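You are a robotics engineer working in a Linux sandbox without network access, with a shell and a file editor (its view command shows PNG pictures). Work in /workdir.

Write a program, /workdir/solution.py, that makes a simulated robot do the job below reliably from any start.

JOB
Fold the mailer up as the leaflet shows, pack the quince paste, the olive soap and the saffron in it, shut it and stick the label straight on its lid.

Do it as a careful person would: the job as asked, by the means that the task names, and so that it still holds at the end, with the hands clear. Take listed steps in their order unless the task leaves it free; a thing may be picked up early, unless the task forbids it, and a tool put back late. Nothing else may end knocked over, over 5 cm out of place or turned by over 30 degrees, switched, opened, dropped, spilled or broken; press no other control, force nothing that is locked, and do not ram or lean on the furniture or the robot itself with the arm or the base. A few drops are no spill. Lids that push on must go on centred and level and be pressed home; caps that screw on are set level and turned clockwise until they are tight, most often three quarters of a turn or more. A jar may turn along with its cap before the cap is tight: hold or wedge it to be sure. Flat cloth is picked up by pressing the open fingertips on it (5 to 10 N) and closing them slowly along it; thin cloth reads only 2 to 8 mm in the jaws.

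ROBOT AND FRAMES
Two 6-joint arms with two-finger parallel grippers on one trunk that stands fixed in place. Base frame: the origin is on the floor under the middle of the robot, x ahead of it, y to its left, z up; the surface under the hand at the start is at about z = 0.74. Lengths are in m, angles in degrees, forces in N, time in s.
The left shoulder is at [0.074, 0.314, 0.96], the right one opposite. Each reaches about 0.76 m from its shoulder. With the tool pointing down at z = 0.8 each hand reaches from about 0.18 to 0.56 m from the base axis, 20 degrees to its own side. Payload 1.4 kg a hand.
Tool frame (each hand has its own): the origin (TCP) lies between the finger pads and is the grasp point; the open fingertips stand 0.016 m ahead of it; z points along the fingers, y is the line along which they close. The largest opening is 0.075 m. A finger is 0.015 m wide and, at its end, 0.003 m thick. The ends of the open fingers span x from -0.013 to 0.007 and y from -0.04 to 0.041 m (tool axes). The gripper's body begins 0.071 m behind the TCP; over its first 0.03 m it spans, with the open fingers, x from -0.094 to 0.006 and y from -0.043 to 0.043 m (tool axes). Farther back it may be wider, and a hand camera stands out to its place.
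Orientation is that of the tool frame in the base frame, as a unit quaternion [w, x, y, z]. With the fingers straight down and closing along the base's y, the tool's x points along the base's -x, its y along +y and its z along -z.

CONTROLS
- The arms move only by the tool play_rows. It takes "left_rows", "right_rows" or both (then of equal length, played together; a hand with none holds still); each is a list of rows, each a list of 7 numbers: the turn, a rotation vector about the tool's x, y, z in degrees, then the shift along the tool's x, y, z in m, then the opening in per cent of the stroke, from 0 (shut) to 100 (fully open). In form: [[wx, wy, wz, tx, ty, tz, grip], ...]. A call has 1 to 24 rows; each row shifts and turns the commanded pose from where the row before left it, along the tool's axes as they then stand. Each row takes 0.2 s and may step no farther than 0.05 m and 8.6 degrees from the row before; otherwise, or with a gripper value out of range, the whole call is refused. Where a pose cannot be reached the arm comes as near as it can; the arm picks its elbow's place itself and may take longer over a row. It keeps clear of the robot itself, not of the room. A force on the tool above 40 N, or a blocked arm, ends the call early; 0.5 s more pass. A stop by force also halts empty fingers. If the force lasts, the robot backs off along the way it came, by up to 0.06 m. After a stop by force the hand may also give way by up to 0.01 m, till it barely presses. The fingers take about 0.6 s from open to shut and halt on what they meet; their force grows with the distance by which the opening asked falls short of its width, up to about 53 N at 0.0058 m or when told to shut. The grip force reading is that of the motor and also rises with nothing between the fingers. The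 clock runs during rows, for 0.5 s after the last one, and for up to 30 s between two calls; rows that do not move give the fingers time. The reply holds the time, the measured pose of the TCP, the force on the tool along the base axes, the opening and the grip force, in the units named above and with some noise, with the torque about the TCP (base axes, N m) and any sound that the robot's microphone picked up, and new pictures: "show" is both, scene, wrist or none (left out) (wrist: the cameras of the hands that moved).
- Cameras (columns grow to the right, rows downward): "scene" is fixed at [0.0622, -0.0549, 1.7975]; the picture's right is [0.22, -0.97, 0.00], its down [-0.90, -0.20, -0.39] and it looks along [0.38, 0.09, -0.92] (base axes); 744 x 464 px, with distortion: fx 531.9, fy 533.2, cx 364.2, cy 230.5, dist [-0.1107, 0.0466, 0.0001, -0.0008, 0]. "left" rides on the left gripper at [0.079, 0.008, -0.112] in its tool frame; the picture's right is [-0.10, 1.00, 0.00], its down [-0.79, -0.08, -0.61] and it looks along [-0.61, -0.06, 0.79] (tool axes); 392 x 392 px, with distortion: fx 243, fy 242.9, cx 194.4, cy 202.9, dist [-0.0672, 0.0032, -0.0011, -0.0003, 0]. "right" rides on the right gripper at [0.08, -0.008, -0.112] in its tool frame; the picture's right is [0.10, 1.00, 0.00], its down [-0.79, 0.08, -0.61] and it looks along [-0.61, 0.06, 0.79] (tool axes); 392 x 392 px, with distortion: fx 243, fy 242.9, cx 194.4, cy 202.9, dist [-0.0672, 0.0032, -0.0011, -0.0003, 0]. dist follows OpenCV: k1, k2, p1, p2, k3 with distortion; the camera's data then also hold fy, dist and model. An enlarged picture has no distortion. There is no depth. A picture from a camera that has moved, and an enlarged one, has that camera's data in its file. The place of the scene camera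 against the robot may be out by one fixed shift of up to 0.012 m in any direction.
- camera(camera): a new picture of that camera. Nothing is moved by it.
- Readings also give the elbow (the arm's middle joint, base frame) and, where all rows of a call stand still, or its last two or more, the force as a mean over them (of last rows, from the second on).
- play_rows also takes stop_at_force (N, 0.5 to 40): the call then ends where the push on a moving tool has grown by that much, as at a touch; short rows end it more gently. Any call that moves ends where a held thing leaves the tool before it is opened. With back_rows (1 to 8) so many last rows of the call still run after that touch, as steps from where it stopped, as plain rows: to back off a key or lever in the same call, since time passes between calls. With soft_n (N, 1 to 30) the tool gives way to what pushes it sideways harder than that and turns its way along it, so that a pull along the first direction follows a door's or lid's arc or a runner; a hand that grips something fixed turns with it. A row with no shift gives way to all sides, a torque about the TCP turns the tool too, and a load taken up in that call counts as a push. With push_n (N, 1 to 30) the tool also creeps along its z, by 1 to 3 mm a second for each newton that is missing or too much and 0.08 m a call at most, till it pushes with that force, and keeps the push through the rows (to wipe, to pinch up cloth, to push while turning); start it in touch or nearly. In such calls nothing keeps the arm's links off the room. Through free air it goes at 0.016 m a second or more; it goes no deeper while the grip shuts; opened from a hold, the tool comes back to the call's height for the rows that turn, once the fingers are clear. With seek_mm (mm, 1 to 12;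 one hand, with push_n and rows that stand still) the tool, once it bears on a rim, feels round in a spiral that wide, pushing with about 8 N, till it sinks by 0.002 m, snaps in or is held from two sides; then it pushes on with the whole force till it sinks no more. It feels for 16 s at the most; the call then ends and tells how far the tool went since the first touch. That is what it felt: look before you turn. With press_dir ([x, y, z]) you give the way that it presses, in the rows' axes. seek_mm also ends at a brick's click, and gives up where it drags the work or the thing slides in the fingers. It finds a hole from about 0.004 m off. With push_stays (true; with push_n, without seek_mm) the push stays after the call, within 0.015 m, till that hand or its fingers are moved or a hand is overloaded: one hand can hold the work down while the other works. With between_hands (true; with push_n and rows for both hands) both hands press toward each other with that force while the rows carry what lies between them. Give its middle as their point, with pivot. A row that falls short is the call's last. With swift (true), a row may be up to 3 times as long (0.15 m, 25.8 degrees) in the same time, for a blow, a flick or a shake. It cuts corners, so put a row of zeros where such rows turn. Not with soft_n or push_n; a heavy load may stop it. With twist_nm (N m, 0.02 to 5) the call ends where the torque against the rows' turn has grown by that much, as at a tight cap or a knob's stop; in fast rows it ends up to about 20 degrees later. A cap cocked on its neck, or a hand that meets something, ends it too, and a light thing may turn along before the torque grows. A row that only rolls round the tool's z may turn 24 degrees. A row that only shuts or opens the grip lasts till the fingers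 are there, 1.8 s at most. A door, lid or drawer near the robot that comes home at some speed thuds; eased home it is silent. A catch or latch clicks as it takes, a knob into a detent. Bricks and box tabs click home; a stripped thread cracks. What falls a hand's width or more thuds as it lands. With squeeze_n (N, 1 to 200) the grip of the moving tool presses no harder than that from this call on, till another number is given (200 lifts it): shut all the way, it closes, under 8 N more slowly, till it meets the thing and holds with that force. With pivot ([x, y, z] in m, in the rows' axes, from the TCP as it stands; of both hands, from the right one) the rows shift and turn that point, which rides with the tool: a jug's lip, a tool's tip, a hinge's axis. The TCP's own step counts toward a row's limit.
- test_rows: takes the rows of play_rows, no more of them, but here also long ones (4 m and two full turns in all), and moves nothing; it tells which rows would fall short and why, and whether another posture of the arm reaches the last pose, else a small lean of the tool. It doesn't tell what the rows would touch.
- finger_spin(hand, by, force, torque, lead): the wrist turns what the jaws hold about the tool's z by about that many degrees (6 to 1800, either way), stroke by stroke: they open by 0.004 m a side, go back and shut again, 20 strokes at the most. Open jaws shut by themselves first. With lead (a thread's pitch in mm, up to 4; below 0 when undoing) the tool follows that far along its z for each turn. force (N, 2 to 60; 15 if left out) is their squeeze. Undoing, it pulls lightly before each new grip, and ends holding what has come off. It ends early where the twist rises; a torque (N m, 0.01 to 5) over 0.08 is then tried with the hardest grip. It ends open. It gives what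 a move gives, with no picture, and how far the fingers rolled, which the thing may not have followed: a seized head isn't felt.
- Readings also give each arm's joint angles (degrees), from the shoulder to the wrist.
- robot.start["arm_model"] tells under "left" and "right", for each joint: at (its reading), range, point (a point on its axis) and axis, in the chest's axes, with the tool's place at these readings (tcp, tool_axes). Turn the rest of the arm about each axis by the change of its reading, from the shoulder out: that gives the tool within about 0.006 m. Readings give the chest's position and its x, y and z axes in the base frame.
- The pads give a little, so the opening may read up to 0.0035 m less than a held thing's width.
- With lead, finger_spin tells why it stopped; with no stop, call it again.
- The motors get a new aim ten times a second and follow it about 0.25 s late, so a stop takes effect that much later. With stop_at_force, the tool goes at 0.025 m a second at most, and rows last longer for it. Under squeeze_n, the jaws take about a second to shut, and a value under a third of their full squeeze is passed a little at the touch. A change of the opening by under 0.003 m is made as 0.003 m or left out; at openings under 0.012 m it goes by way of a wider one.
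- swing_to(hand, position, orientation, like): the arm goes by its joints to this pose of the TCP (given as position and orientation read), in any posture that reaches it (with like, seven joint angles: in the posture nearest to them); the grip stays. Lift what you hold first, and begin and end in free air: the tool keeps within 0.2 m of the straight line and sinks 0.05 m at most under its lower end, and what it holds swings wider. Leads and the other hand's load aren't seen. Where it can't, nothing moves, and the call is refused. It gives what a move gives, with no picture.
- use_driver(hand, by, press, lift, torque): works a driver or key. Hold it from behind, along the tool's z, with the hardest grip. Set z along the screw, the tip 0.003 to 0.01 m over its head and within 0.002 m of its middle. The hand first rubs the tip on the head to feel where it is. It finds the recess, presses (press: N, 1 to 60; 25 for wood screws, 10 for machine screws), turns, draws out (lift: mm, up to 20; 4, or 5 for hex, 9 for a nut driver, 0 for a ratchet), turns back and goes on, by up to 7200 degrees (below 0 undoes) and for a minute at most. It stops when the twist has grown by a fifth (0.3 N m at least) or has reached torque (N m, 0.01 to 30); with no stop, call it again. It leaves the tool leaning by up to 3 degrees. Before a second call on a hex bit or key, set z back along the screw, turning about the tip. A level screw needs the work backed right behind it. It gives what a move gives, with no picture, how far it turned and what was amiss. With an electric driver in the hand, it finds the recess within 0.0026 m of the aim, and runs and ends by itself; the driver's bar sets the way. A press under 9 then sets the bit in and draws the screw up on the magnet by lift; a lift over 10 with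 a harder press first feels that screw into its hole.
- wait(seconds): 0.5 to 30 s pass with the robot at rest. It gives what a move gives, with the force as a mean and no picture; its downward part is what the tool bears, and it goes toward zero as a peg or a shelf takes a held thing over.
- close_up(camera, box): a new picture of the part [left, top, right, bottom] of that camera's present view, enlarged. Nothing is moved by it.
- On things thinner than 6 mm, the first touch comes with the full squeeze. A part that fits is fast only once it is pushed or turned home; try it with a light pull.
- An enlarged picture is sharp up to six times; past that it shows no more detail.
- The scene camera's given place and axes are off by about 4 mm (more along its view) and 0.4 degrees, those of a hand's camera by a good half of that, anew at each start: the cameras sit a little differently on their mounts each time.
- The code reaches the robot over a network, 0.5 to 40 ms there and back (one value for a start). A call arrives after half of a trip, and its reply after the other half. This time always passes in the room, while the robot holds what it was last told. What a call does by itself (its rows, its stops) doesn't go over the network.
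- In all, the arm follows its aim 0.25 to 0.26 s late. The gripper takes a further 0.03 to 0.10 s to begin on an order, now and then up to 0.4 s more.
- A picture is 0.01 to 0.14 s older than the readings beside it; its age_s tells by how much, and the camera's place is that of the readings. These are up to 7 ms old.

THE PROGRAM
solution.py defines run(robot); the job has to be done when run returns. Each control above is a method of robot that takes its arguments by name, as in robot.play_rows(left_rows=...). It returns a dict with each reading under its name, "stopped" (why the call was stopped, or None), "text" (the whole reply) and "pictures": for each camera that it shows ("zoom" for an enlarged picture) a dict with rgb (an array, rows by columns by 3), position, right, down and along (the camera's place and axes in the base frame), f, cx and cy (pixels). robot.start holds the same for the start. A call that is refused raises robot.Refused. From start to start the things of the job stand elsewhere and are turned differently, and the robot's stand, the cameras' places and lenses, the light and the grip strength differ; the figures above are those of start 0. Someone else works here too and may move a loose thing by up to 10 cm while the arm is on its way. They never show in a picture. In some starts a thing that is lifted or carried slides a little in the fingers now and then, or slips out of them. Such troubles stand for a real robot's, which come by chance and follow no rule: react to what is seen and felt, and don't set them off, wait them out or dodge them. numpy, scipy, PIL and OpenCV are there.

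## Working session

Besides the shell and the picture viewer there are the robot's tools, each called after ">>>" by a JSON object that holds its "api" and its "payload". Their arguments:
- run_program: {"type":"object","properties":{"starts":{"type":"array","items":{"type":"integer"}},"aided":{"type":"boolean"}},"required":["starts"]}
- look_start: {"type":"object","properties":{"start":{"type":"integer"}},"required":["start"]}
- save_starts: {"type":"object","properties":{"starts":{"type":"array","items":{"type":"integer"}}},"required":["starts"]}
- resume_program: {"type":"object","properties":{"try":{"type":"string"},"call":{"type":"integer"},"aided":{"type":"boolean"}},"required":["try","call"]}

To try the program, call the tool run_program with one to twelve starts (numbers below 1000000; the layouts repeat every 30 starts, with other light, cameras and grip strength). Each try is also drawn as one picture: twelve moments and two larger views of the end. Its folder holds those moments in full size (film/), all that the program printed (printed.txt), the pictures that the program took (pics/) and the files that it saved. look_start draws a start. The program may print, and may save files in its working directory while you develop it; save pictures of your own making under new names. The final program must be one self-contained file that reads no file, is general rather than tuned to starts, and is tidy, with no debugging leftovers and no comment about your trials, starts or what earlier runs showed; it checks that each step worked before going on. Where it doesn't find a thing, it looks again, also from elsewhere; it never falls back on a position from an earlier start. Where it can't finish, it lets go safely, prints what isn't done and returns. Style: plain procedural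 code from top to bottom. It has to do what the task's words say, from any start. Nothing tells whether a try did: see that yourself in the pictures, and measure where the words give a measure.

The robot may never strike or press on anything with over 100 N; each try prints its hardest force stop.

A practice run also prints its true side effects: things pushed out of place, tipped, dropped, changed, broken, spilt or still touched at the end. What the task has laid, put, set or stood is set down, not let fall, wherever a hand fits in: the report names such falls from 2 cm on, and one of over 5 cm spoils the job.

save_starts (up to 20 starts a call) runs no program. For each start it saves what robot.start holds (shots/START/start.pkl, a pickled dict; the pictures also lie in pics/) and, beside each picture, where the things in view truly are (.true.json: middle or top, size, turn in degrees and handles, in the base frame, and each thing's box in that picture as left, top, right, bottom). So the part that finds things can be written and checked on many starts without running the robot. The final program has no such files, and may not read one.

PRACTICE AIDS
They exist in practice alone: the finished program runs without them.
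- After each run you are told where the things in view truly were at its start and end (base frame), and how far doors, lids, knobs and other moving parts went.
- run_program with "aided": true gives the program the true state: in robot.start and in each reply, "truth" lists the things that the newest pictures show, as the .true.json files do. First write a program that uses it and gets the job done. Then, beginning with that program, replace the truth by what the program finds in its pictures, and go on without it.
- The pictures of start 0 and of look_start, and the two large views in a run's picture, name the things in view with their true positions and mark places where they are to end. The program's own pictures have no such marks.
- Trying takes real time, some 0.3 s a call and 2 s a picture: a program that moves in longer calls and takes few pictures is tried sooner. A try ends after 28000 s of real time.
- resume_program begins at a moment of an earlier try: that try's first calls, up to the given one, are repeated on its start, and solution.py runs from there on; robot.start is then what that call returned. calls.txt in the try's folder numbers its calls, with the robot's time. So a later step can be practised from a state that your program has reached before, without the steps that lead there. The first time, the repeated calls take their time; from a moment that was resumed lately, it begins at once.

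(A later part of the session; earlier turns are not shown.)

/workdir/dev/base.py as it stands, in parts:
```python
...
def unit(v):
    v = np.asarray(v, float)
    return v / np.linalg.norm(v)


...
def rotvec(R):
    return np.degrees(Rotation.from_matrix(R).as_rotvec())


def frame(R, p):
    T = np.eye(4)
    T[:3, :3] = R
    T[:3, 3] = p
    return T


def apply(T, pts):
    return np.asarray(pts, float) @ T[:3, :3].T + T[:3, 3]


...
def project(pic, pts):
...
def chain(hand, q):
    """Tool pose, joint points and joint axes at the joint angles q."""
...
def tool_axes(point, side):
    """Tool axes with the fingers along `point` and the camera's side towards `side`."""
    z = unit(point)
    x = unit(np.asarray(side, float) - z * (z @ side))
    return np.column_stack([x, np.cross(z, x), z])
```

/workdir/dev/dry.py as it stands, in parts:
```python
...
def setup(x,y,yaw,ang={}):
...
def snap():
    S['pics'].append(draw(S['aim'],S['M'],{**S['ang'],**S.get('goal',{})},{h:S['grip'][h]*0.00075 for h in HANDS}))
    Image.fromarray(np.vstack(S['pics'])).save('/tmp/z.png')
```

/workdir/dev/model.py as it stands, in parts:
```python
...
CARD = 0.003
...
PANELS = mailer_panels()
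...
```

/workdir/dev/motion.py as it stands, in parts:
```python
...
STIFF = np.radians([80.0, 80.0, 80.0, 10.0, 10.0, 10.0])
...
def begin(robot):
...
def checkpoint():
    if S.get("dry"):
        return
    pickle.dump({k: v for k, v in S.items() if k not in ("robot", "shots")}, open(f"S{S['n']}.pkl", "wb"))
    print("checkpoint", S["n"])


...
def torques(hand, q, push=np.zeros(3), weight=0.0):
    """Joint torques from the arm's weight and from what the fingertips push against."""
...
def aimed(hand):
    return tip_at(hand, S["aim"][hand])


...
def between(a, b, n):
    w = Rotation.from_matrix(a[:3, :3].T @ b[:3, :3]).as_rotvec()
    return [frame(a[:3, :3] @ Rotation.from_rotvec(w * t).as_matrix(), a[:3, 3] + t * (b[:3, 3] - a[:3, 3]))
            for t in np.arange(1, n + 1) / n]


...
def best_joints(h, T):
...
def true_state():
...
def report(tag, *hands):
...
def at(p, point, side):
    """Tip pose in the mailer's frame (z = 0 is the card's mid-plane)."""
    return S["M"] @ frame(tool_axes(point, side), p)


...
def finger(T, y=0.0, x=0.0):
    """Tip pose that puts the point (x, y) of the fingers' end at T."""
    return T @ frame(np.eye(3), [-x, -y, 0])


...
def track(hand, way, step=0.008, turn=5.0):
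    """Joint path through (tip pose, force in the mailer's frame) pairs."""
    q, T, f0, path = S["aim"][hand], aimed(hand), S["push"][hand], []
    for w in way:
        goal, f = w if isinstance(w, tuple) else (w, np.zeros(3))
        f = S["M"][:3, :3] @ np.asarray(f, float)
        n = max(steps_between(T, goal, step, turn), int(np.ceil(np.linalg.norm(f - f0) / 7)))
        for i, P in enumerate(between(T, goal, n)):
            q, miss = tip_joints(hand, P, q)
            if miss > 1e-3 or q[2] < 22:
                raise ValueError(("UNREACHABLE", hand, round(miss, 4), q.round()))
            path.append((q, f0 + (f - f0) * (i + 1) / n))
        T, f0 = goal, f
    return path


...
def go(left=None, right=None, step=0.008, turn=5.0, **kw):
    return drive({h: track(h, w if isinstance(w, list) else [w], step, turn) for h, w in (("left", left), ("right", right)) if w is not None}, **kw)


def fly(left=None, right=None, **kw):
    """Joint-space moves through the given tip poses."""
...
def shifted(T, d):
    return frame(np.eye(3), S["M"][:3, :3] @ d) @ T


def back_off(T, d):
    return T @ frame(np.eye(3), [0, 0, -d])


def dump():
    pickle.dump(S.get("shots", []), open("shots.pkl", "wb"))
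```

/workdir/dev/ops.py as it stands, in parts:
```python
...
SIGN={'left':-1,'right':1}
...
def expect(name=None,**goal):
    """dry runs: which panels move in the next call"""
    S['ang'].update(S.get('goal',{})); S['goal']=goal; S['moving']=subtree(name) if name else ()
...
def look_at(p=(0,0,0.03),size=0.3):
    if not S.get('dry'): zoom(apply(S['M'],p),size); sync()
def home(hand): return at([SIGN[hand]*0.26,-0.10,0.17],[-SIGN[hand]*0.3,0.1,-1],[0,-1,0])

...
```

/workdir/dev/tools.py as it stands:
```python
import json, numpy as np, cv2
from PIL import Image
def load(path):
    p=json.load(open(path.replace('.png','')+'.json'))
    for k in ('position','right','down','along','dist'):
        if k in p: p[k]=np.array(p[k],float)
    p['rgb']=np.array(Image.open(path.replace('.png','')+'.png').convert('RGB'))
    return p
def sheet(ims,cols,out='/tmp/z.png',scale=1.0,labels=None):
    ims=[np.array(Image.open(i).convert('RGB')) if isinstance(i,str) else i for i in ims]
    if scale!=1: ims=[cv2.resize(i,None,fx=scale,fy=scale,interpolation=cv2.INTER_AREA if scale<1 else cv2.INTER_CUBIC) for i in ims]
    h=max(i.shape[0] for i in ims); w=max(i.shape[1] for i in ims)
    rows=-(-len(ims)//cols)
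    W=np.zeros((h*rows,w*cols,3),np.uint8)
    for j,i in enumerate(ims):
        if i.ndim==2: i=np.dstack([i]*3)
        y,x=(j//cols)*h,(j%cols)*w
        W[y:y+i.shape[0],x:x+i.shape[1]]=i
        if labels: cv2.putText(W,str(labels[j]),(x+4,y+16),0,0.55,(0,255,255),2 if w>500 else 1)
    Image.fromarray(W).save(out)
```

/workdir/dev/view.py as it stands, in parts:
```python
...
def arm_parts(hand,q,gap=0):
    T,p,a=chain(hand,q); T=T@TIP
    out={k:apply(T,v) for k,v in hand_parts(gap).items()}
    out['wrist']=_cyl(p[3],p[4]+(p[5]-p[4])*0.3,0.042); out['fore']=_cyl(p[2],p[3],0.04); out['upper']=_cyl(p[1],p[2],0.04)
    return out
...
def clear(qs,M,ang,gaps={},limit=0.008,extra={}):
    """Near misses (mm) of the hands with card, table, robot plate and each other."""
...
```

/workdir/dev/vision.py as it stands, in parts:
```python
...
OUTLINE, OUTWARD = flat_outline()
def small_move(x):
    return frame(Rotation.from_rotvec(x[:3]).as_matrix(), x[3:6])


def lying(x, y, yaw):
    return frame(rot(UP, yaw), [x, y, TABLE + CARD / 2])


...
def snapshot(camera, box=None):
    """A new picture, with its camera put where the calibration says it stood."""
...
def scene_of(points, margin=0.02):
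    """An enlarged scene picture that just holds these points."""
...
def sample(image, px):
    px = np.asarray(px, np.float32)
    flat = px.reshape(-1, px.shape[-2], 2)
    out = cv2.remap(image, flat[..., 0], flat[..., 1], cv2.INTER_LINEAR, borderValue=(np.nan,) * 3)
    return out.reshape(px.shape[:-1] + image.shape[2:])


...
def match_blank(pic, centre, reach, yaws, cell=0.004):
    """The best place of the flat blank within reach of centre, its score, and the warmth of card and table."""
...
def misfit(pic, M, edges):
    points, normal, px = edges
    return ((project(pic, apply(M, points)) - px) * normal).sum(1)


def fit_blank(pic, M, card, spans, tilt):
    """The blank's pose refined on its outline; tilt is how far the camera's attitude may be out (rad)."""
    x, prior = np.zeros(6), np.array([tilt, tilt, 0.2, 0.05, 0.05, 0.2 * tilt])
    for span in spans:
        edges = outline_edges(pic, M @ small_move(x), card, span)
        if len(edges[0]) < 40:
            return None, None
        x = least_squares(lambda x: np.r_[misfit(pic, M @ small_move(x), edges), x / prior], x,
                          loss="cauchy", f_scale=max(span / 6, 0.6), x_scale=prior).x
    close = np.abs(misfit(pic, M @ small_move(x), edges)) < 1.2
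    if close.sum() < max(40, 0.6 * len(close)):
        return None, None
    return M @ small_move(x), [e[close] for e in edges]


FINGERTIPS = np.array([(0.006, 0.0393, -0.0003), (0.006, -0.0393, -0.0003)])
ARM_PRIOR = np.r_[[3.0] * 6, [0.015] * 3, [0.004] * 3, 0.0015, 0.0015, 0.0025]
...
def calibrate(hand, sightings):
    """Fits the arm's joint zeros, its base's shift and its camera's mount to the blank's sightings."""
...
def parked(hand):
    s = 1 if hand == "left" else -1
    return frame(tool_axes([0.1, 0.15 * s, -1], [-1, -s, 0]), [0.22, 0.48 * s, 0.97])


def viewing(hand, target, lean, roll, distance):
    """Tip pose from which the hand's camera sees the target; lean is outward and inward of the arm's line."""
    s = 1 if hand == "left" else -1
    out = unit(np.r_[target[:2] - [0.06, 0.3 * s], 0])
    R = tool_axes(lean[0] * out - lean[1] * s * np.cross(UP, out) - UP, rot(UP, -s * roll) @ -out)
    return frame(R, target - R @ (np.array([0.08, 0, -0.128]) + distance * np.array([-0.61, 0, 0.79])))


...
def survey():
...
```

>>> {"api": "resume_program", "payload": {"try": "023_start16", "call": 31, "aided": true}}

```text
start 16: the program crashed; ended at 130 s after 45 calls; force stops 0; side effects: parcel right roll is still touched; picture: runs/024_start16/film.png
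truly, at the start (base frame, m): mailer middle [0.424, 0.078, 0.741], turned -98.0 degrees; quince paste middle [0.352, 0.529, 0.749], turned -54.0 degrees; mailer inside top [0.428, 0.077, 0.743], turned -98.0 degrees; olive soap middle [0.505, 0.405, 0.749], turned -149.0 degrees; saffron middle [0.607, -0.169, 0.748], turned -33.0 degrees; label middle [0.413, -0.236, 0.815], turned -74.0 degrees; mailer left front ear middle [0.355, 0.202, 0.741], turned to -0.0 degrees (shut 90.0, open 0.0); mailer front wall middle [0.338, 0.089, 0.741], turned to 0.0 degrees (shut 90.0, open 0.0); label feeder middle [0.452, -0.224, 0.777], turned -74.0 degrees; mailer left outer wall middle [0.441, 0.203, 0.741], turned to -0.0 degrees (shut 90.0, open 0.0); mailer left wall top middle [0.445, 0.238, 0.741], turned to 0.0 degrees (shut 90.0, open 0.0); mailer left inner wall middle [0.45, 0.273, 0.741], turned to 0.0 degrees (shut 90.0, open 0.0); mailer right front ear middle [0.325, -0.024, 0.741], turned to -0.0 degrees (shut 90.0, open 0.0); mailer left back ear middle [0.523, 0.179, 0.741], turned to 0.0 degrees (shut 90.0, open 0.0); mailer back wall middle [0.51, 0.066, 0.741], turned to -0.0 degrees (shut 90.0, open 0.0); mailer right outer wall middle [0.407, -0.047, 0.741], turned to -0.0 degrees (shut 90.0, open 0.0)
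truly, at the end (base frame, m): mailer middle [0.404, 0.093, 0.742], turned -94.0 degrees; quince paste middle [0.352, 0.529, 0.749], turned -54.0 degrees; mailer inside top [0.408, 0.093, 0.743], turned -94.0 degrees; olive soap middle [0.505, 0.405, 0.749], turned -149.0 degrees; saffron middle [0.607, -0.169, 0.748], turned -33.0 degrees; label middle [0.413, -0.236, 0.815], turned -74.0 degrees; mailer right wall top middle [0.393, -0.068, 0.741], turned to 0.0 degrees (shut 90.0, open 0.0); mailer right inner wall middle [0.391, -0.103, 0.742], turned to 0.3 degrees (shut 90.0, open 0.0); mailer right outer wall middle [0.395, -0.032, 0.741], turned to -0.0 degrees (shut 90.0, open 0.0); mailer left back ear middle [0.496, 0.201, 0.742], turned to 0.1 degrees (shut 90.0, open 0.0); mailer left lid wing middle [0.581, 0.187, 0.748], turned to 16.5 degrees (shut 90.0, open 0.0); mailer right back ear middle [0.481, -0.026, 0.742], turned to 0.0 degrees (shut 90.0, open 0.0); mailer right front ear middle [0.311, -0.015, 0.742], turned to 0.0 degrees (shut 90.0, open 0.0); mailer back wall middle [0.49, 0.088, 0.742], turned to 0.0 degrees (shut 90.0, open 0.0); mailer left outer wall middle [0.412, 0.219, 0.742], turned to 0.0 degrees (shut 90.0, open 0.0); mailer left wall top middle [0.414, 0.255, 0.742], turned to -0.3 degrees (shut 90.0, open 0.0)
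truly, parts that move: mailer left front ear turns from 90 (shut) to 0 (open) degrees: -0 at the start, -0 to -0 on the way, 0 at the end; mailer front wall turns from 90 (shut) to 0 (open) degrees: 0 at the start, 0 to 0.1 on the way, 0.1 at the end; mailer left outer wall turns from 90 (shut) to 0 (open) degrees: -0 at the start, -0.1 to -0 on the way, 0 at the end; mailer left wall top turns from 90 (shut) to 0 (open) degrees: 0 at the start, -0.3 to 0.2 on the way, -0.3 at the end; mailer left inner wall turns from 90 (shut) to 0 (open) degrees: 0 at the start, 0 to 42.1 on the way, 15.1 at the end; mailer right front ear turns from 90 (shut) to 0 (open) degrees: -0 at the start, -0 to -0 on the way, 0 at the end; mailer left back ear turns from 90 (shut) to 0 (open) degrees: 0 at the start, 0 to 0.1 on the way, 0.1 at the end; mailer back wall turns from 90 (shut) to 0 (open) degrees: -0 at the start, -0 to -0 on the way, 0 at the end
, 1, 13] |M [401, 90, 742] -91 t0 innerL:15
  gap 0.0 0.0
53 innerR rest |M [402, 92, 742] -92 t0 innerL:15
55 front down |r p[33, -95, 5] e[-1, -5, 3] F[1, -1, 21] |M [402, 92, 742] -92 t0 innerL:15
  gap 0.0708 7.9
57 front rolled |r p[29, -66, 15] e[-5, 12, -7] F[-1, 2, 16] |M [400, 91, 742] -92 t0 
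  gap 0.0283 0.0
60 front rest |M [400, 91, 742] -92 t0 innerL:15
checkpoint 61
call 63 stopped: stopped in row 10 (right hand): the arm was blocked (hand on something outside); the commanded pose is now the measured one
63 press |r p[25, -19, 8] e[0, 0, 0] F[2, -2, 2] |M [401, 93, 742] -92 t0 
65 under wing |l p[-127, 179, 2] e[-5, 4, -3] F[-2, 4, -1] |M [401, 93, 742] -92 t0 wingL:15
66 back 30 |l p[-110, 153, 40] e[0, 0, 0] F[1, -6, -1] |M [402, 91, 741] -94 t0 wingL:16
67 back 60 |l p[-85, 101, 57] e[0, -5, -1] F[-1, -1, -1] |M [402, 91, 741] -94 t0 wingL:16
68 back 95 |l p[-71, 46, 52] e[-2, -11, -6] F[-3, 7, -2] |M [402, 91, 741] -94 t0 innerL:15
71 press |r p[156, -4, 0] e[5, -10, -2] F[0, -1, 29] |M [404, 93, 742] -94 t0 innerL:15
72 back 130 |l p[-69, 16, 37] e[-5, -7, -12] F[-2, 2, -1] |M [404, 93, 742] -94 t0 innerL:15
73 back 145 |l p[-68, 7, 27] e[-6, -4, -13] F[0, 0, 0] |M [404, 93, 742] -94 t0 innerL:15
75 held |l p[-66, 1, 27] e[-5, -4, -13] F[-1, 2, -1] |M [404, 93, 742] -94 t0 innerL:15
76 released |M [404, 93, 742] -94 t0 wingL:16
Traceback (most recent call last):
  File "solution.py", line 9, in run
    back_wall(); checkpoint()
    ~~~~~~~~~^^
  File "/workdir/dev/ops.py", line 62, in back_wall
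    expect(); T=aimed('left'); go(left=shifted(T,[-0.1,0,0.03]),step=0.03); unpress('right'); fly(left=home('left'),right=home('right')); look_at(); report('back rest')
                               ~~^^^^^^^^^^^^^^^^^^^^^^^^^^^^^^^^^^^^^^^^^
  File "/workdir/dev/motion.py", line 230, in go
    return drive({h: track(h, w if isinstance(w, list) else [w], step, turn) for h, w in (("left", left), ("right", right)) if w is not None}, **kw)
                     ~~~~~^^^^^^^^^^^^^^^^^^^^^^^^^^^^^^^^^^^^^^^^^^^^^^^^^^
  File "/workdir/dev/motion.py", line 191, in track
    raise ValueError(("UNREACHABLE", hand, round(miss, 4), q.round()))
ValueError: ('UNREACHABLE', 'left', np.float64(0.0311), array([-12.,  78.,  25.,  88.,  42., -24.]))
```

```bash
cd /workdir; head -22 runs/024_start16/printed.txt; ls runs/024_start16 runs/024_start16/film runs/024_start16/pics | head -60
```

```text
33 wingL down |l p[-114, 185, 4] e[0, -1, 3] F[1, 1, 21] |M [402, 101, 742] -92 t0 
  gap 0.0514 12.8
35 wingL rolled |l p[-100, 187, 27] e[1, 2, 6] F[-2, -3, 20] |M [402, 102, 742] -92 t0 wingL:41
  gap 0.0511 11.3
38 wingL rest |M [401, 100, 742] -92 t0 wingL:13
40 innerL down |l p[-200, 7, 3] e[0, 2, 2] F[4, 0, 23] |M [401, 100, 742] -92 t0 wingL:13
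  gap 0.0641 10.6
42 innerL rolled |l p[-191, 7, 27] e[-4, 1, 5] F[-3, -1, 19] |M [401, 102, 742] -92 t0 innerL:42 wingL:13
  gap 0.059 12.7
45 innerL rest |M [402, 94, 742] -92 t0 innerL:15 wingL:13
48 innerR down |r p[202, 6, 3] e[2, 0, 3] F[-4, -2, 22] |M [402, 94, 742] -92 t0 innerL:15
  gap 0.0595 14.8
50 innerR rolled |r p[170, 9, 6] e[-18, 3, -16] F[-2, 1, 13] |M [401, 90, 742] -91 t0 innerL:15
  gap 0.0 0.0
53 innerR rest |M [402, 92, 742] -92 t0 innerL:15
55 front down |r p[33, -95, 5] e[-1, -5, 3] F[1, -1, 21] |M [402, 92, 742] -92 t0 innerL:15
  gap 0.0708 7.9
57 front rolled |r p[29, -66, 15] e[-5, 12, -7] F[-1, 2, 16] |M [400, 91, 742] -92 t0 
  gap 0.0283 0.0
60 front rest |M [400, 91, 742] -92 t0 innerL:15
checkpoint 61
call 63 stopped: stopped in row 10 (right hand): the arm was blocked (hand on something outside); the commanded pose is now the measured one
runs/024_start16:
S61.pkl
calls.txt
film
film.png
pics
printed.txt
shots.pkl
solution.py

runs/024_start16/film:
00_0s.png
01_12s.png
02_25s.png
03_43s.png
04_55s.png
05_67s.png
06_73s.png
07_84s.png
08_95s.png
09_106s.png
10_121s.png
11_130s.png

runs/024_start16/pics:
039_zoom.json
039_zoom.png
048_zoom.json
048_zoom.png
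056_zoom.json
056_zoom.png
067_zoom.json
067_zoom.png
076_zoom.json
076_zoom.png
094_zoom.json
094_zoom.png
```

View /workdir/runs/024_start16/film.png

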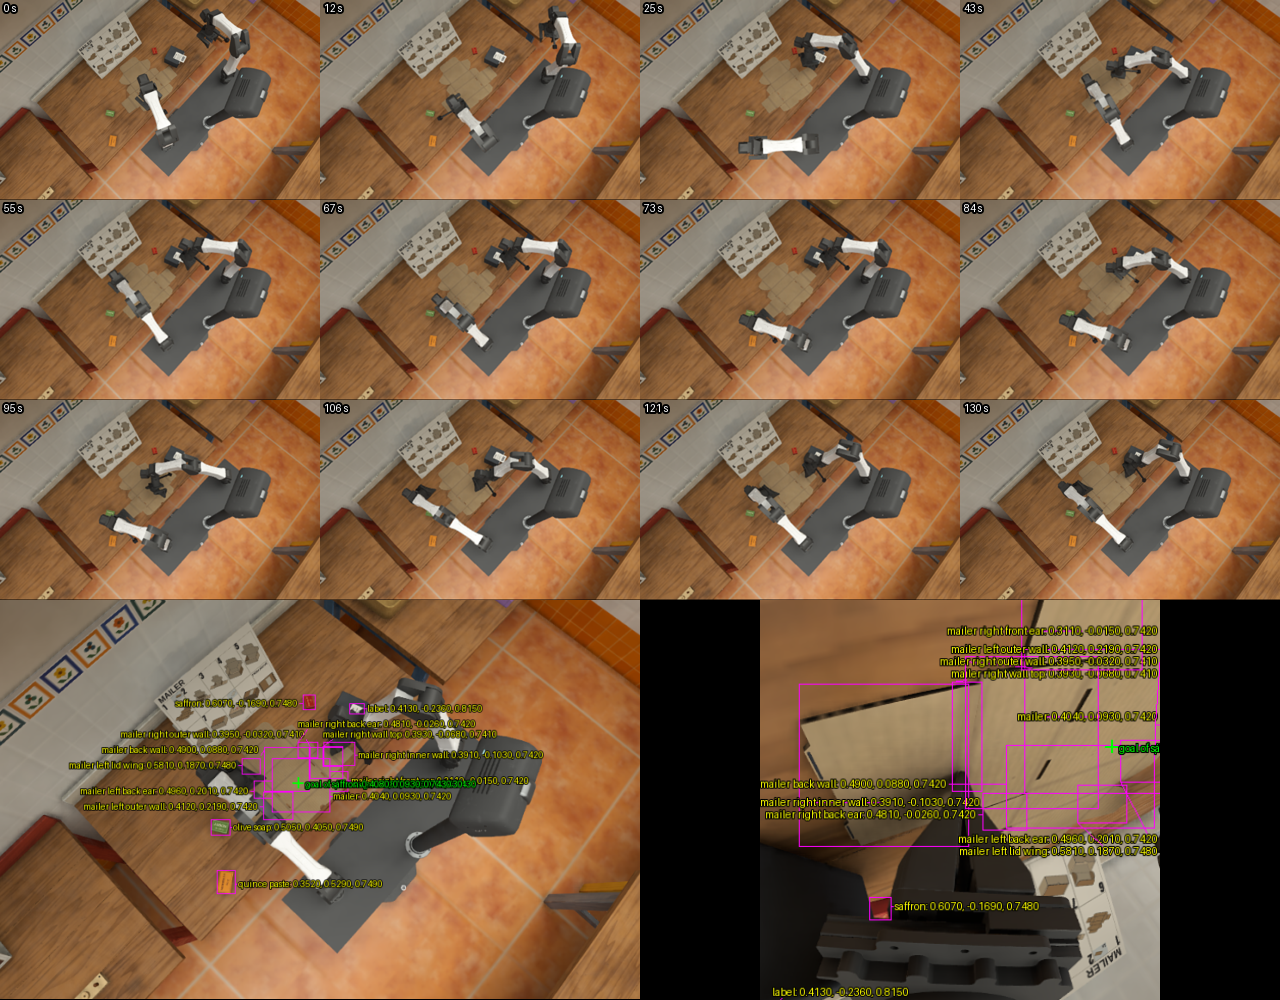

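```bash
cd /workdir
cat > /tmp/a.py <<'E'
import sys,pickle,json; sys.path.insert(0,'/workdir/dev')
from vision import *
from tools import *
ims=[]; cell=0.005
for s in range(30):
    p=load(f'/workdir/shots/{s}/pics/000_scene.png')
    y,x=np.meshgrid(np.arange(0.75,-0.6,-cell),np.arange(0.9,0.05,-cell))
    px=project(p,np.stack([x,y,0*x+0.74],-1)).astype(np.float32)
    im=cv2.remap(p['rgb'],px[...,0],px[...,1],cv2.INTER_LINEAR)
    P=lambda q:np.int32(np.c_[(0.75-q[:,1])/cell,(0.9-q[:,0])/cell])
    for q in P(apply(lying(0.41,0.04,0),OUTLINE)): im[q[1],q[0]]=(0,255,255)
    ims.append(im)
sheet(ims,6,labels=list(range(30)))
E
python3 /tmp/a.py
```

```text
(no output)
```

View /tmp/z.png

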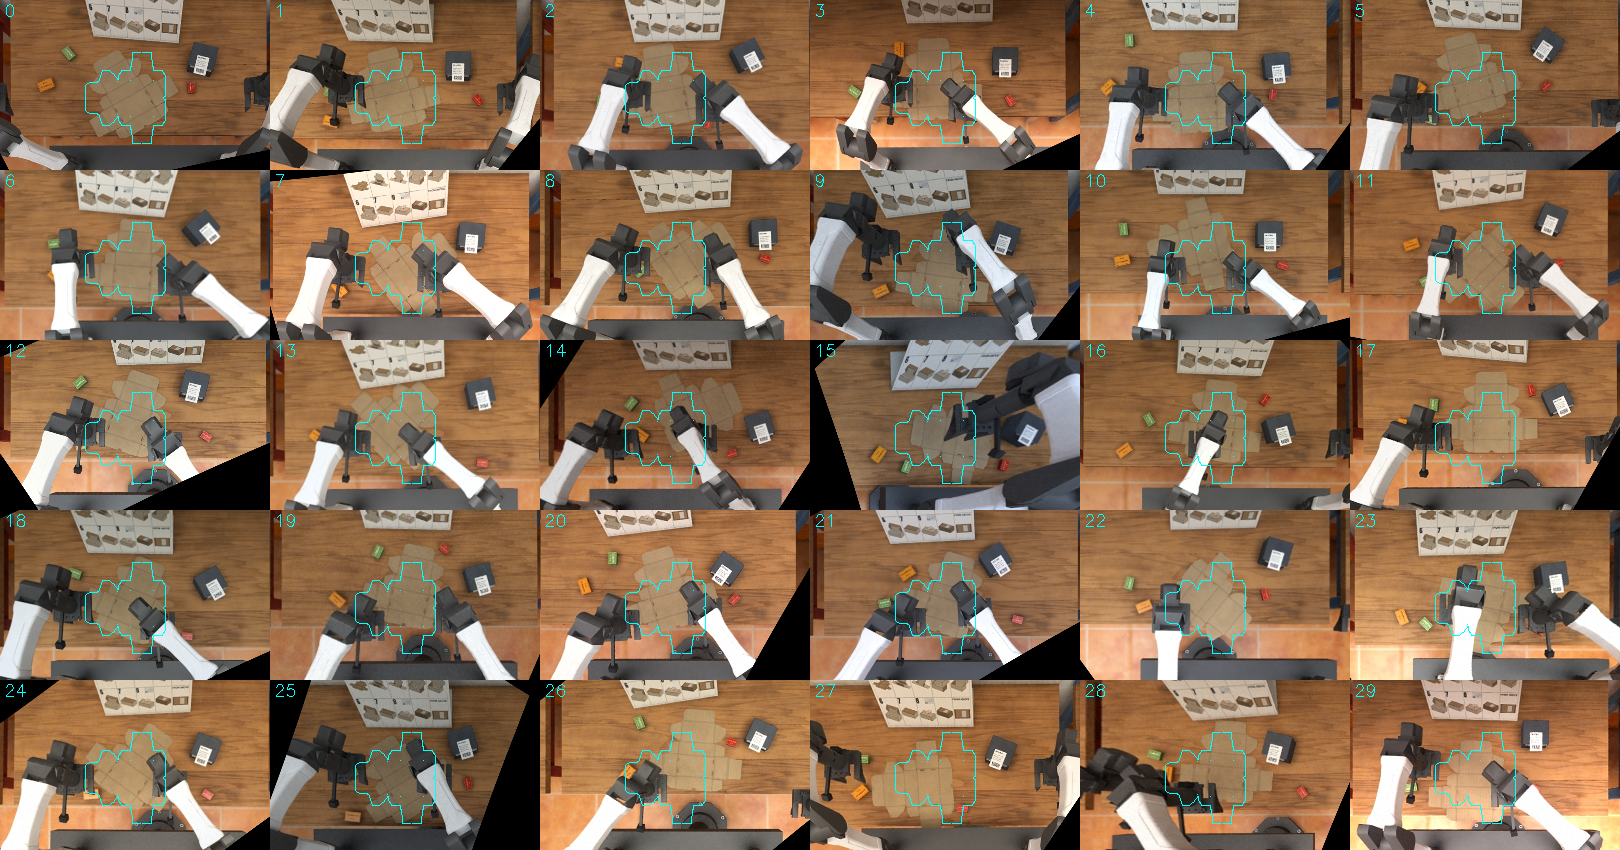

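```bash
cd /workdir; cat > /tmp/a.py <<'E'
import sys; sys.path.insert(0,'/workdir/dev')
from dry import *
from ops import *
np.set_printoptions(precision=1,suppress=True,linewidth=200)
def disp(h,p,P,side,F):
    T=at([*p,0],P,side); q,m=best_joints(h,T); f=np.array([0,0,-F])
    dq=-torques(h,q,f)/STIFF; A=chain(h,q)[0]; B=chain(h,q+dq)[0]
    print(h,p,P,F,'q',q.round(),'dq',dq,'mm',round(np.linalg.norm(B[:3,3]-A[:3,3])*1000),'deg',round(np.linalg.norm(rotvec(B[:3,:3]@A[:3,:3].T)),1))
setup(0.393,0.095,-92)
disp('right',(0.03,-0.02),[-0.5,0.35,-0.8],[0,-1,0],22)
disp('right',(0.152,0.0),[-0.45,0.35,-0.8],[0,-1,0],22)
setup(0.433,0.012,-95)
disp('left',(-0.06,0.03),[0.55,0.15,-0.8],[-1,0,0],25)
setup(0.41,0.04,0)
for P in ([0.15,-0.55,-0.8],[0.15,-0.4,-0.9],[0.1,-0.2,-1]): disp('left',(0,0.01),P,[-1,0,0],20)
E
python3 /tmp/a.py; grep -rh "blocked" runs/*/printed.txt | sort | uniq -c
```

```text
right (0.03, -0.02) [-0.5, 0.35, -0.8] 22 q [ 43.  41. 115. -13.  84.  53.] dq [-0.   7.2  4.5 16.4  5.4 -2.9] mm 159 deg 28.5
right (0.152, 0.0) [-0.45, 0.35, -0.8] 22 q [ 27.  33. 129. -15.  77.  38.] dq [-0.   6.   3.7 13.3  7.2 -2.7] mm 126 deg 23.9
left (-0.06, 0.03) [0.55, 0.15, -0.8] 25 q [ 23.  43. 103.  13.  61. -70.] dq [-0.   8.   4.7 11.2  7.   1.2] mm 142 deg 25.4
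left (0, 0.01) [0.15, -0.55, -0.8] 20 q [ 22.  43. 110.   4.  62.  30.] dq [-0.   5.7  3.1  6.1 11.  -2.8] mm 97 deg 17.9
left (0, 0.01) [0.15, -0.4, -0.9] 20 q [ 25.  42. 105.  14.  73.  30.] dq [-0.   5.8  3.2  4.8  8.2 -2. ] mm 90 deg 15.8
left (0, 0.01) [0.1, -0.2, -1] 20 q [30. 47. 92. 31. 83. 31.] dq [-0.   5.8  3.1  1.   5.  -1. ] mm 73 deg 11.1
      1 call 63 stopped: stopped in row 10 (right hand): the arm was blocked (hand on something outside); the commanded pose is now the measured one
```

```bash
cd /workdir; cp dev/ops.py dev/ops_old.py; python3 - <<'E'
s=open('dev/motion.py').read()
s=s.replace('''            path.append((q, f0 + (f - f0) * (i + 1) / n))
''','''            push = f0 + (f - f0) * (i + 1) / n
            give = np.linalg.norm((chain(hand, q - torques(hand, q, push) / STIFF)[0] - chain(hand, q)[0])[:3, 3])
            path.append((q, push * min(1, 0.13 / (give + 1e-9))))
''')
open('dev/motion.py','w').write(s)
s=open('dev/ops.py').read()
s=s[:s.index('def home(')]+'''def home(hand): return frame(tool_axes([0.15,SIGN[hand]*0.3,-1],[-1,0,0]),[0.32,-SIGN[hand]*0.30+0.06,0.93])
def lying(x, y, yaw): return frame(rot(UP, yaw), [x, y, TABLE + CARD / 2])
def yaw_of(T): return np.degrees(np.arctan2(T[1, 0], T[0, 0]))
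def raised(T,z): return frame(np.eye(3),z*UP)@T

def drag(goal,spot=(0,0),force=12,hand='left'):
    M0=S['M']; turn=(yaw_of(goal)-yaw_of(M0)+180)%360-180
    p=apply(M0,[*spot,0.0015]); out=unit(np.r_[p[:2]-[0.06,0.3],0])
    T=frame(tool_axes(-UP,rot(UP,-turn/2)@-out),p)
    fly(**{hand:raised(T,0.04)},grip={hand:100})
    go(**{hand:[T,(T,[0,0,-force])]}); report('drag down',hand)
    way=[M@np.linalg.inv(M0)@T for M in between(M0,goal,8)]
    d=unit(way[-1][:3,3]-p+1e-9)
    go(**{hand:[(W,M0[:3,:3].T@(0.5*force*d)-force*UP) for W in way]},step=0.015,turn=7); report('dragged',hand)
    go(**{hand:[way[-1],raised(way[-1],0.04)]},step=0.02); S['M']=goal

def press(hand,p,P,side,force=20):
    T=at([*p,0.0015],P,side); R=tool_axes(P,side)
    low=[0.006 if R[2,0]<0 else -0.008,-0.003*np.sign(R[2,1])]
    T=finger(T,x=low[0],y=low[1])
    fly(**{hand:back_off(shifted(T,[0,0,0.01]),0.07)},grip={hand:0})
    go(**{hand:[shifted(T,[0,0,0.01]),T,(shifted(T,[0,0,-0.001]),[0,0,-force])]},step=0.015); report('press',hand)
def unpress(hand,d=0.08):
    T=aimed(hand)
    go(**{hand:[T,shifted(T,[0,0,0.012]),back_off(shifted(T,[0,0,0.012]),d)]},step=0.025)

def lift(hand,name,edge,along,angle,side,lean=20,inward=7,load=4,gap=0.035):
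    _,point,axis,_=PANELS[name]
    a=np.array([*axis,0.]); u=np.cross(UP,a); p=np.array([*point,0.])+along*np.abs(a)
    P=-u*np.tan(np.radians(lean))-UP; R=tool_axes(P,side); near=np.sign(R[:,1]@u)*(gap/2)
    T=lambda q: finger(at(q,P,side),x=-0.001,y=near)
    S['contact'][hand]=np.array([-0.001,near,0])
    E=p+u*edge
    fly(**{hand:T(E+0.008*u+0.04*UP)},grip={hand:gap/0.00075})
    go(**{hand:[T(E+0.008*u+0.005*UP),(T(E+0.008*u-0.002*UP),-1.5*UP)]}); report(name+' down',hand)
    go(**{hand:[(T(E-0.002*UP),-1.5*UP-1.5*u),(T(E-0.002*UP),-1.5*UP-inward*u)]},step=0.004,hold=1); report(name+' edge',hand)
    def arc(b,k=1):
        r,t=rot(a,b)@u,rot(a,b)@UP
        return T(p+edge*r-0.002*t),k*(load*min(1,b/15)*t-inward*np.interp(b,[0,60],[1,0.4])*r)
    expect(name,**{name:angle})
    go(**{hand:[arc(b) for b in np.linspace(0,angle/2,6)[1:]]}); report(name+' half',hand)
    go(**{hand:[arc(b) for b in np.linspace(angle/2,angle,6)[1:]]},hold=2); report(name+' up',hand)
    expect(name,**{name:angle*0.4})
    W=arc(angle)[0]; S['contact'][hand]=np.zeros(3)
    go(**{hand:[shifted(W,0.01*u+0.005*UP),shifted(W,0.03*u+0.05*UP)]},step=0.02); expect()
'''
open('dev/ops.py','w').write(s)
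s=open('dev/vision.py').read()
open('dev/vision.py','w').write(s)
E
cat > /tmp/d1.py <<'E'
import sys; sys.path.insert(0,'/workdir/dev')
from dry import *
from ops import *
setup(0.45,0.09,13)
drag(lying(0.41,0.04,0))
press('left',(0,0.01),[0.15,-0.5,-0.85],[-1,0,0])
lift('right','front',0.0643,0.03,70,[-1,0,0]); snap()
unpress('left'); fly(left=home('left'))
press('right',(0,-0.02),[0.25,0.45,-0.85],[-1,0,0],12)
lift('left','back',0.2286,0.0,35,[-1,0,0],inward=4,load=1.3); snap()
E
python3 /tmp/d1.py
cat > solution.py <<'E'
import sys,time
sys.path.insert(0,'/workdir/dev')
from ops import *
from vision import *
def run(robot):
    begin(robot); S['ang']={}
    try:
        survey(); checkpoint()
        drag(lying(0.41,0.04,0)); fly(left=home('left')); look_at(size=0.5); report('after drag'); checkpoint()
        press('left',(0,0.01),[0.15,-0.5,-0.85],[-1,0,0])
        lift('right','front',0.0643,0.03,70,[-1,0,0])
        unpress('left'); fly(left=home('left')); look_at(size=0.5); report('rest')
        press('right',(0,-0.02),[0.25,0.45,-0.85],[-1,0,0],12)
        lift('left','back',0.2286,0.0,35,[-1,0,0],inward=4,load=1.3); look_at(size=0.5); report('rest'); checkpoint()
    finally: dump()
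E
```

```text
-- drag down
-- dragged
-- press
-- front down
-- front edge
   [5 rows] r.tip1/front:-3
-- front half
-- front up
-- press
-- back down
-- back edge
-- back half
-- back up
```

>>> {"api": "run_program", "payload": {"starts": [10], "aided": true}}

```text
start 10: the program crashed; ended at 40 s after 25 calls; force stops 0; side effects: none; picture: runs/025_start10/film.png
truly, at the start (base frame, m): mailer middle [0.517, 0.128, 0.741], turned 13.0 degrees; quince paste middle [0.433, 0.536, 0.749], turned 103.0 degrees; mailer inside top [0.516, 0.132, 0.743], turned 13.0 degrees; olive soap middle [0.586, 0.528, 0.749], turned -175.0 degrees; saffron middle [0.407, -0.254, 0.748], turned -112.0 degrees; label middle [0.505, -0.18, 0.815], turned -90.0 degrees; mailer left inner wall middle [0.325, 0.085, 0.741], turned to 0.0 degrees (shut 90.0, open 0.0); mailer left wall top middle [0.359, 0.092, 0.741], turned to 0.0 degrees (shut 90.0, open 0.0); mailer left lid wing middle [0.376, 0.272, 0.741], turned to 0.0 degrees (shut 90.0, open 0.0); mailer left front ear middle [0.425, 0.02, 0.741], turned to -0.0 degrees (shut 90.0, open 0.0); mailer left back ear middle [0.387, 0.186, 0.741], turned to 0.0 degrees (shut 90.0, open 0.0); mailer left outer wall middle [0.394, 0.1, 0.741], turned to -0.0 degrees (shut 90.0, open 0.0); mailer lid middle [0.479, 0.295, 0.741], turned to -0.0 degrees (shut 90.0, open 0.0); mailer tuck flap middle [0.462, 0.374, 0.741], turned to -0.0 degrees (shut 90.0, open 0.0); mailer back wall middle [0.498, 0.212, 0.741], turned to -0.0 degrees (shut 90.0, open 0.0); mailer front wall middle [0.536, 0.044, 0.741], turned to 0.0 degrees (shut 90.0, open 0.0)
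truly, at the end (base frame, m): mailer middle [0.517, 0.128, 0.741], turned 13.0 degrees; quince paste middle [0.433, 0.536, 0.749], turned 103.0 degrees; mailer inside top [0.516, 0.132, 0.743], turned 13.0 degrees; olive soap middle [0.586, 0.528, 0.749], turned -175.0 degrees; saffron middle [0.407, -0.254, 0.748], turned -112.0 degrees; label middle [0.505, -0.18, 0.815], turned -90.0 degrees; mailer left lid wing middle [0.376, 0.272, 0.741], turned to 0.0 degrees (shut 90.0, open 0.0); mailer tuck flap middle [0.462, 0.374, 0.741], turned to -0.0 degrees (shut 90.0, open 0.0); mailer lid middle [0.479, 0.295, 0.741], turned to -0.0 degrees (shut 90.0, open 0.0); mailer left back ear middle [0.387, 0.186, 0.741], turned to 0.0 degrees (shut 90.0, open 0.0)
truly, parts that move: mailer left inner wall turns from 90 (shut) to 0 (open) degrees: 0 at the start, 0 to 0 on the way, 0 at the end; mailer left wall top turns from 90 (shut) to 0 (open) degrees: 0 at the start, 0 to 0 on the way, 0 at the end; mailer left lid wing turns from 90 (shut) to 0 (open) degrees: 0 at the start, 0 to 0 on the way, 0 at the end; mailer left front ear turns from 90 (shut) to 0 (open) degrees: -0 at the start, -0 to -0 on the way, -0 at the end; mailer left back ear turns from 90 (shut) to 0 (open) degrees: 0 at the start, 0 to 0 on the way, 0 at the end; mailer left outer wall turns from 90 (shut) to 0 (open) degrees: -0 at the start, -0 to -0 on the way, -0 at the end; mailer lid turns from 90 (shut) to 0 (open) degrees: -0 at the start, -0 to -0 on the way, -0 at the end; mailer tuck flap turns from 90 (shut) to 0 (open) degrees: -0 at the start, -0 to -0 on the way, -0 at the end
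blank 0.94 [0.53  0.124] 12.0 0.41
left [1.  1.4 1.2 0.9 0.5] [ 0.3 -1.4  1.6 -5.7 -0.6  3.3] [-0.8  1.4  7.5] [-0.4  0.  -0. ] [ 0.1  0.  -3.7]
right [23.4  5.9  5.6  4.7  8.4] [ 0.8 -1.3  9.8 -9.7  0.3 -1.4] [49.6 11.6 37.2] [ 0.5 -0.4  0.1] [-1.   3.2 -4.1]
M [528.8 125.1 741.5] 12.8 seen z 744.9
checkpoint 25
Traceback (most recent call last):
  File "solution.py", line 9, in run
    drag(lying(0.41,0.04,0)); fly(left=home('left')); look_at(size=0.5); report('after drag'); checkpoint()
    ~~~~^^^^^^^^^^^^^^^^^^^^
  File "/workdir/dev/ops.py", line 23, in drag
    fly(**{hand:raised(T,0.04)},grip={hand:100})
    ~~~^^^^^^^^^^^^^^^^^^^^^^^^^^^^^^^^^^^^^^^^^
  File "/workdir/dev/motion.py", line 244, in fly
    if miss > 1e-3: raise ValueError(("UNREACHABLE fly", h, miss, q.round()))
                    ^^^^^^^^^^^^^^^^^^^^^^^^^^^^^^^^^^^^^^^^^^^^^^^^^^^^^^^^^
ValueError: ('UNREACHABLE fly', 'left', np.float64(0.010840541661496395), array([20., 77., 24., 77., 90.,  6.]))
```

```bash
cd /workdir; cat > /tmp/a.py <<'E'
import sys,pickle; sys.path.insert(0,'/workdir/dev')
from vision import *
from tools import sheet
S.update(pickle.load(open('/workdir/runs/025_start10/S25.pkl','rb')))
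ims=[]
for h in HANDS:
    for pic,seen,M in S['sightings'][h]:
        im=pic['rgb'].copy()
        for p in project(pic,apply(seen,OUTLINE)): cv2.circle(im,(int(p[0]),int(p[1])),1,(0,255,255),-1)
        ims.append(im)
sheet(ims,5,scale=0.75)
E
python3 /tmp/a.py
```

```text
(no output)
```

View /tmp/z.png

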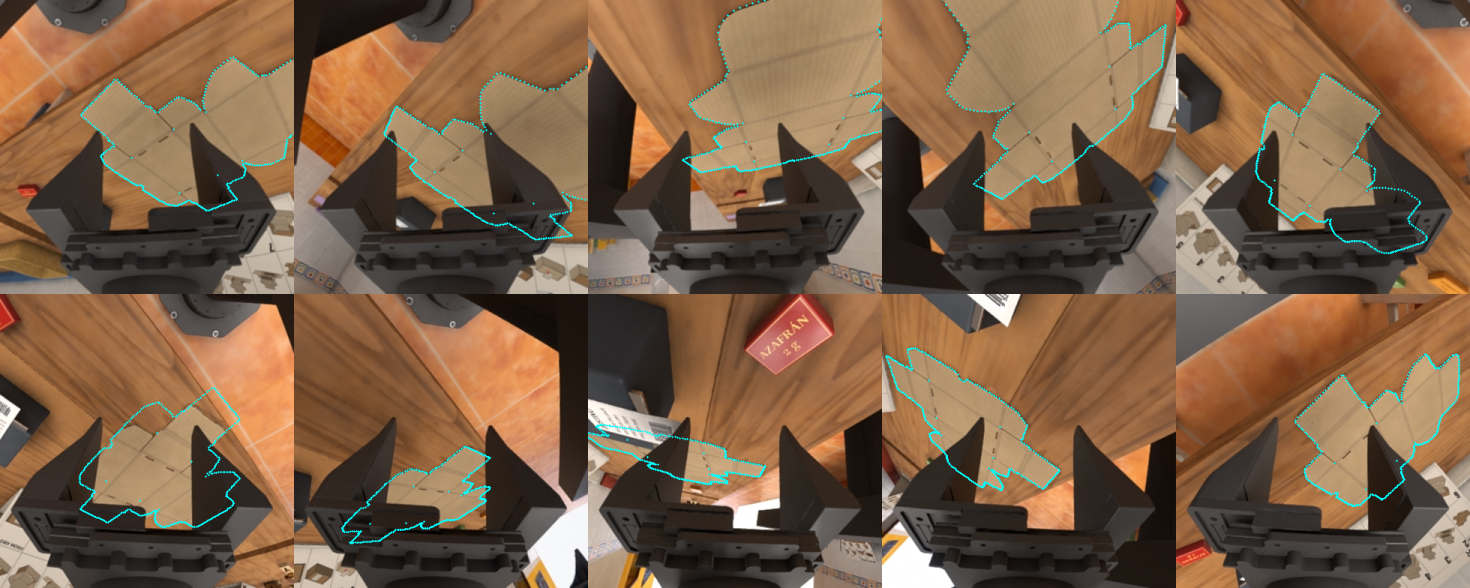

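```bash
cd /workdir; python3 - <<'E'
s=open('dev/vision.py').read()
a=s.index('    close = np.abs(misfit'); b=s.index('FINGERTIPS = ')
s=s[:a]+'''    close = np.abs(misfit(pic, M @ small_move(x), edges)) < 1.2
    shown = sample(pic["log"], project(pic, apply(M @ small_move(x), OUTLINE))[None])[0, :, 0] > np.percentile(pic["log"][..., 0], 75) - 0.8
    return (M @ small_move(x), close.sum() / max(shown.sum(), 80))


'''+s[b:]
s=s.replace('''        if len(edges[0]) < 40:
            return None, None
''','''        if len(edges[0]) < 40:
            return M, 0.0
''')
a=s.index('def viewing')
s=s[:a]+'''def viewing(hand, target, lean, roll):
    """Tip pose from which the hand's camera sees the target; lean is outward and inward of the arm's line."""
    s = 1 if hand == "left" else -1
    out = np.r_[target[:2] - [0.06, 0.3 * s], 0]
    far = max(0.0, 2.6 * (np.linalg.norm(out) - 0.42))
    R = tool_axes((lean[0] + far) * unit(out) - lean[1] * s * np.cross(UP, unit(out)) - UP, rot(UP, -s * roll) @ -out)
    return frame(R, target - R @ (np.array([0.08, 0, -0.128]) + 0.39 * np.array([-0.4, 0, 0.92])))


VIEWS = [((0.1, 0.0), 0), ((0.35, 0.4), 60), ((0.45, 0.0), -70), ((0.1, 0.5), 15), ((0.5, -0.1), 75), ((0.3, 0.3), -40)]


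def sight(hand, views):
    sightings = S["sightings"][hand]
    for lean, roll in views:
        T = viewing(hand, apply(S["M"], [0, 0.03, 0]), lean, roll)
        if best_joints(hand, T)[1] > 1e-3: print('no view', hand, lean, roll); continue
        fly(**{hand: T}, grip={hand: 100}, hold=1)
        pic = snapshot(hand)
        score, M, card = match_blank(pic, S["M"][:2, 3], 0.06 if len(sightings) < 2 else 0.02, yaw_of(S["M"]) + np.arange(-9, 10, 3))
        seen, share = fit_blank(pic, M, card, (24, 16, 10, 6, 3, 3), 0.08) if M is not None else (None, 0)
        print(round(share, 2), end=' ')
        if share > 0.6:
            sightings.append(({k: v for k, v in pic.items() if k != "log"}, seen, S["M"]))
            worst = calibrate(hand, sightings)
            if worst.max() > 5:
                print('dropped', worst)
                sightings.pop(worst.argmax())
                worst = calibrate(hand, sightings)
    e = S["errors"][hand]
    print(hand, worst, e[:6], e[6:9] * 1000, np.degrees(e[9:12]), e[12:] * 1000)
    fly(**{hand: parked(hand)})


def survey():
    S["scene"] = {k: np.array(v) if isinstance(v, (list, tuple)) else v for k, v in S["scene"].items()}
    fly(left=parked("left"), right=parked("right"), hold=1)
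    pic = scene_of(np.array([(x, y, TABLE) for x in (0.15, 0.78) for y in (-0.3, 0.45)]), 0)
    score, M, card = match_blank(pic, (0.43, 0.08), 0.2, range(0, 360, 6))
    pic = scene_of(apply(M, OUTLINE))
    seen, share = fit_blank(pic, M, card, (16, 8, 4, 3), 0.01)
    S["M"] = lying(*seen[:2, 3], yaw_of(seen))
    S["errors"]["scene"] = S["M"] @ np.linalg.inv(seen)
    S["card"] = card
    S["sightings"] = {h: [] for h in HANDS}
    np.set_printoptions(precision=1, suppress=True, linewidth=200)
    print("M", round(score, 2), round(share, 2), S["M"][:3, 3] * 1000, round(yaw_of(S["M"]), 1), "seen z", round(seen[2, 3] * 1000, 1))
    m, _ = true_state()
    if m: S["gauge"] = S["M"] @ np.linalg.inv(lying(*m["centre"][:2], m["yaw"]))
    for hand in HANDS:
        sight(hand, VIEWS[:3])


def refind():
    pic = scene_of(apply(S["M"], OUTLINE), 0.04)
    score, M, card = match_blank(pic, S["M"][:2, 3], 0.04, yaw_of(S["M"]) + np.arange(-12, 13, 3))
    seen, share = fit_blank(pic, M, card, (16, 8, 4, 3), 0.002)
    S["M"] = lying(*seen[:2, 3], yaw_of(seen))
    m, _ = true_state()
    print("refound", round(share, 2), S["M"][:2, 3] * 1000, round(yaw_of(S["M"]), 1), m and (S["gauge"] @ lying(*m["centre"][:2], m["yaw"]))[:2, 3] * 1000, m and m["yaw"])
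'''
open('dev/vision.py','w').write(s)
s=open('dev/ops.py').read()
s=s.replace('''def drag(goal,spot=(0,0),force=12,hand='left'):
    M0=S['M']; turn=(yaw_of(goal)-yaw_of(M0)+180)%360-180
''','''def drag(goal,force=12,hand='left'):
    M0=S['M']; turn=(yaw_of(goal)-yaw_of(M0)+180)%360-180
    spot=min([(x,y) for x in (0,-0.05,0.05) for y in (0,0.05,0.1,-0.05)],key=lambda p:max(0.43,*[np.linalg.norm(apply(M,[*p,0])[:2]-[0.06,0.3]) for M in (M0,goal)]))
''')
open('dev/ops.py','w').write(s)
E
cat > /tmp/a.py <<'E'
import sys,pickle,json; sys.path.insert(0,'/workdir/dev')
from dry import *
from vision import *
S.update(pickle.load(open('/workdir/runs/025_start10/S25.pkl','rb')))
for h in HANDS:
    for pic,seen,M in S['sightings'][h]:
        pic['log']=np.log(cv2.GaussianBlur(np.float32(pic["rgb"]), (0, 0), 0.7) + 4)
        score, M, card = match_blank(pic, seen[:2, 3], 0.03, yaw_of(S["M"]) + np.arange(-9, 10, 3))
        print(round(fit_blank(pic,seen,card,(3,),0.08)[1],2),end=' ')
print()
setup(0.4,0,0)
for s in range(30):
    t=json.load(open(f'/workdir/shots/{s}/pics/000_scene.true.json')); t=t if isinstance(t,list) else t['things']
    m=[x for x in t if x['name']=='mailer']
    if not m: continue
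    M=lying(*m[0]['centre'][:2],m[0]['yaw']); o=[]
    for h in HANDS:
        for lean,roll in VIEWS:
            T=viewing(h,apply(M,[0,0.03,0]),lean,roll); q,miss=best_joints(h,T)
            z=min(v[:,2].min() for v in arm_parts(h,q,0.075).values())
            if miss>1e-3 or q[2]<22 or z<0.85 or 'plate' in clear({h:q},M,{},{h:0.075}): o.append((h[0],lean,roll,round(miss,3),round(z,3)))
    if o: print(s,m[0]['centre'],o)
E
python3 /tmp/a.py
python3 - <<'E'
s=open('/workdir/solution.py').read()
s=s.replace("fly(left=home('left')); look_at(size=0.5); report('after drag'); checkpoint()","fly(left=parked('left')); refind()\n        for h in HANDS: sight(h,VIEWS[1:])\n        checkpoint()")
open('/workdir/solution.py','w').write(s)
E
```

```text
0.89 0.91 0.93 0.95 0.9 0.4 0.89 0.7 0.94 0.95 
10 [0.517, 0.128, 0.741] [('r', (0.35, 0.4), 60, np.float64(0.0), np.float64(0.843))]
```

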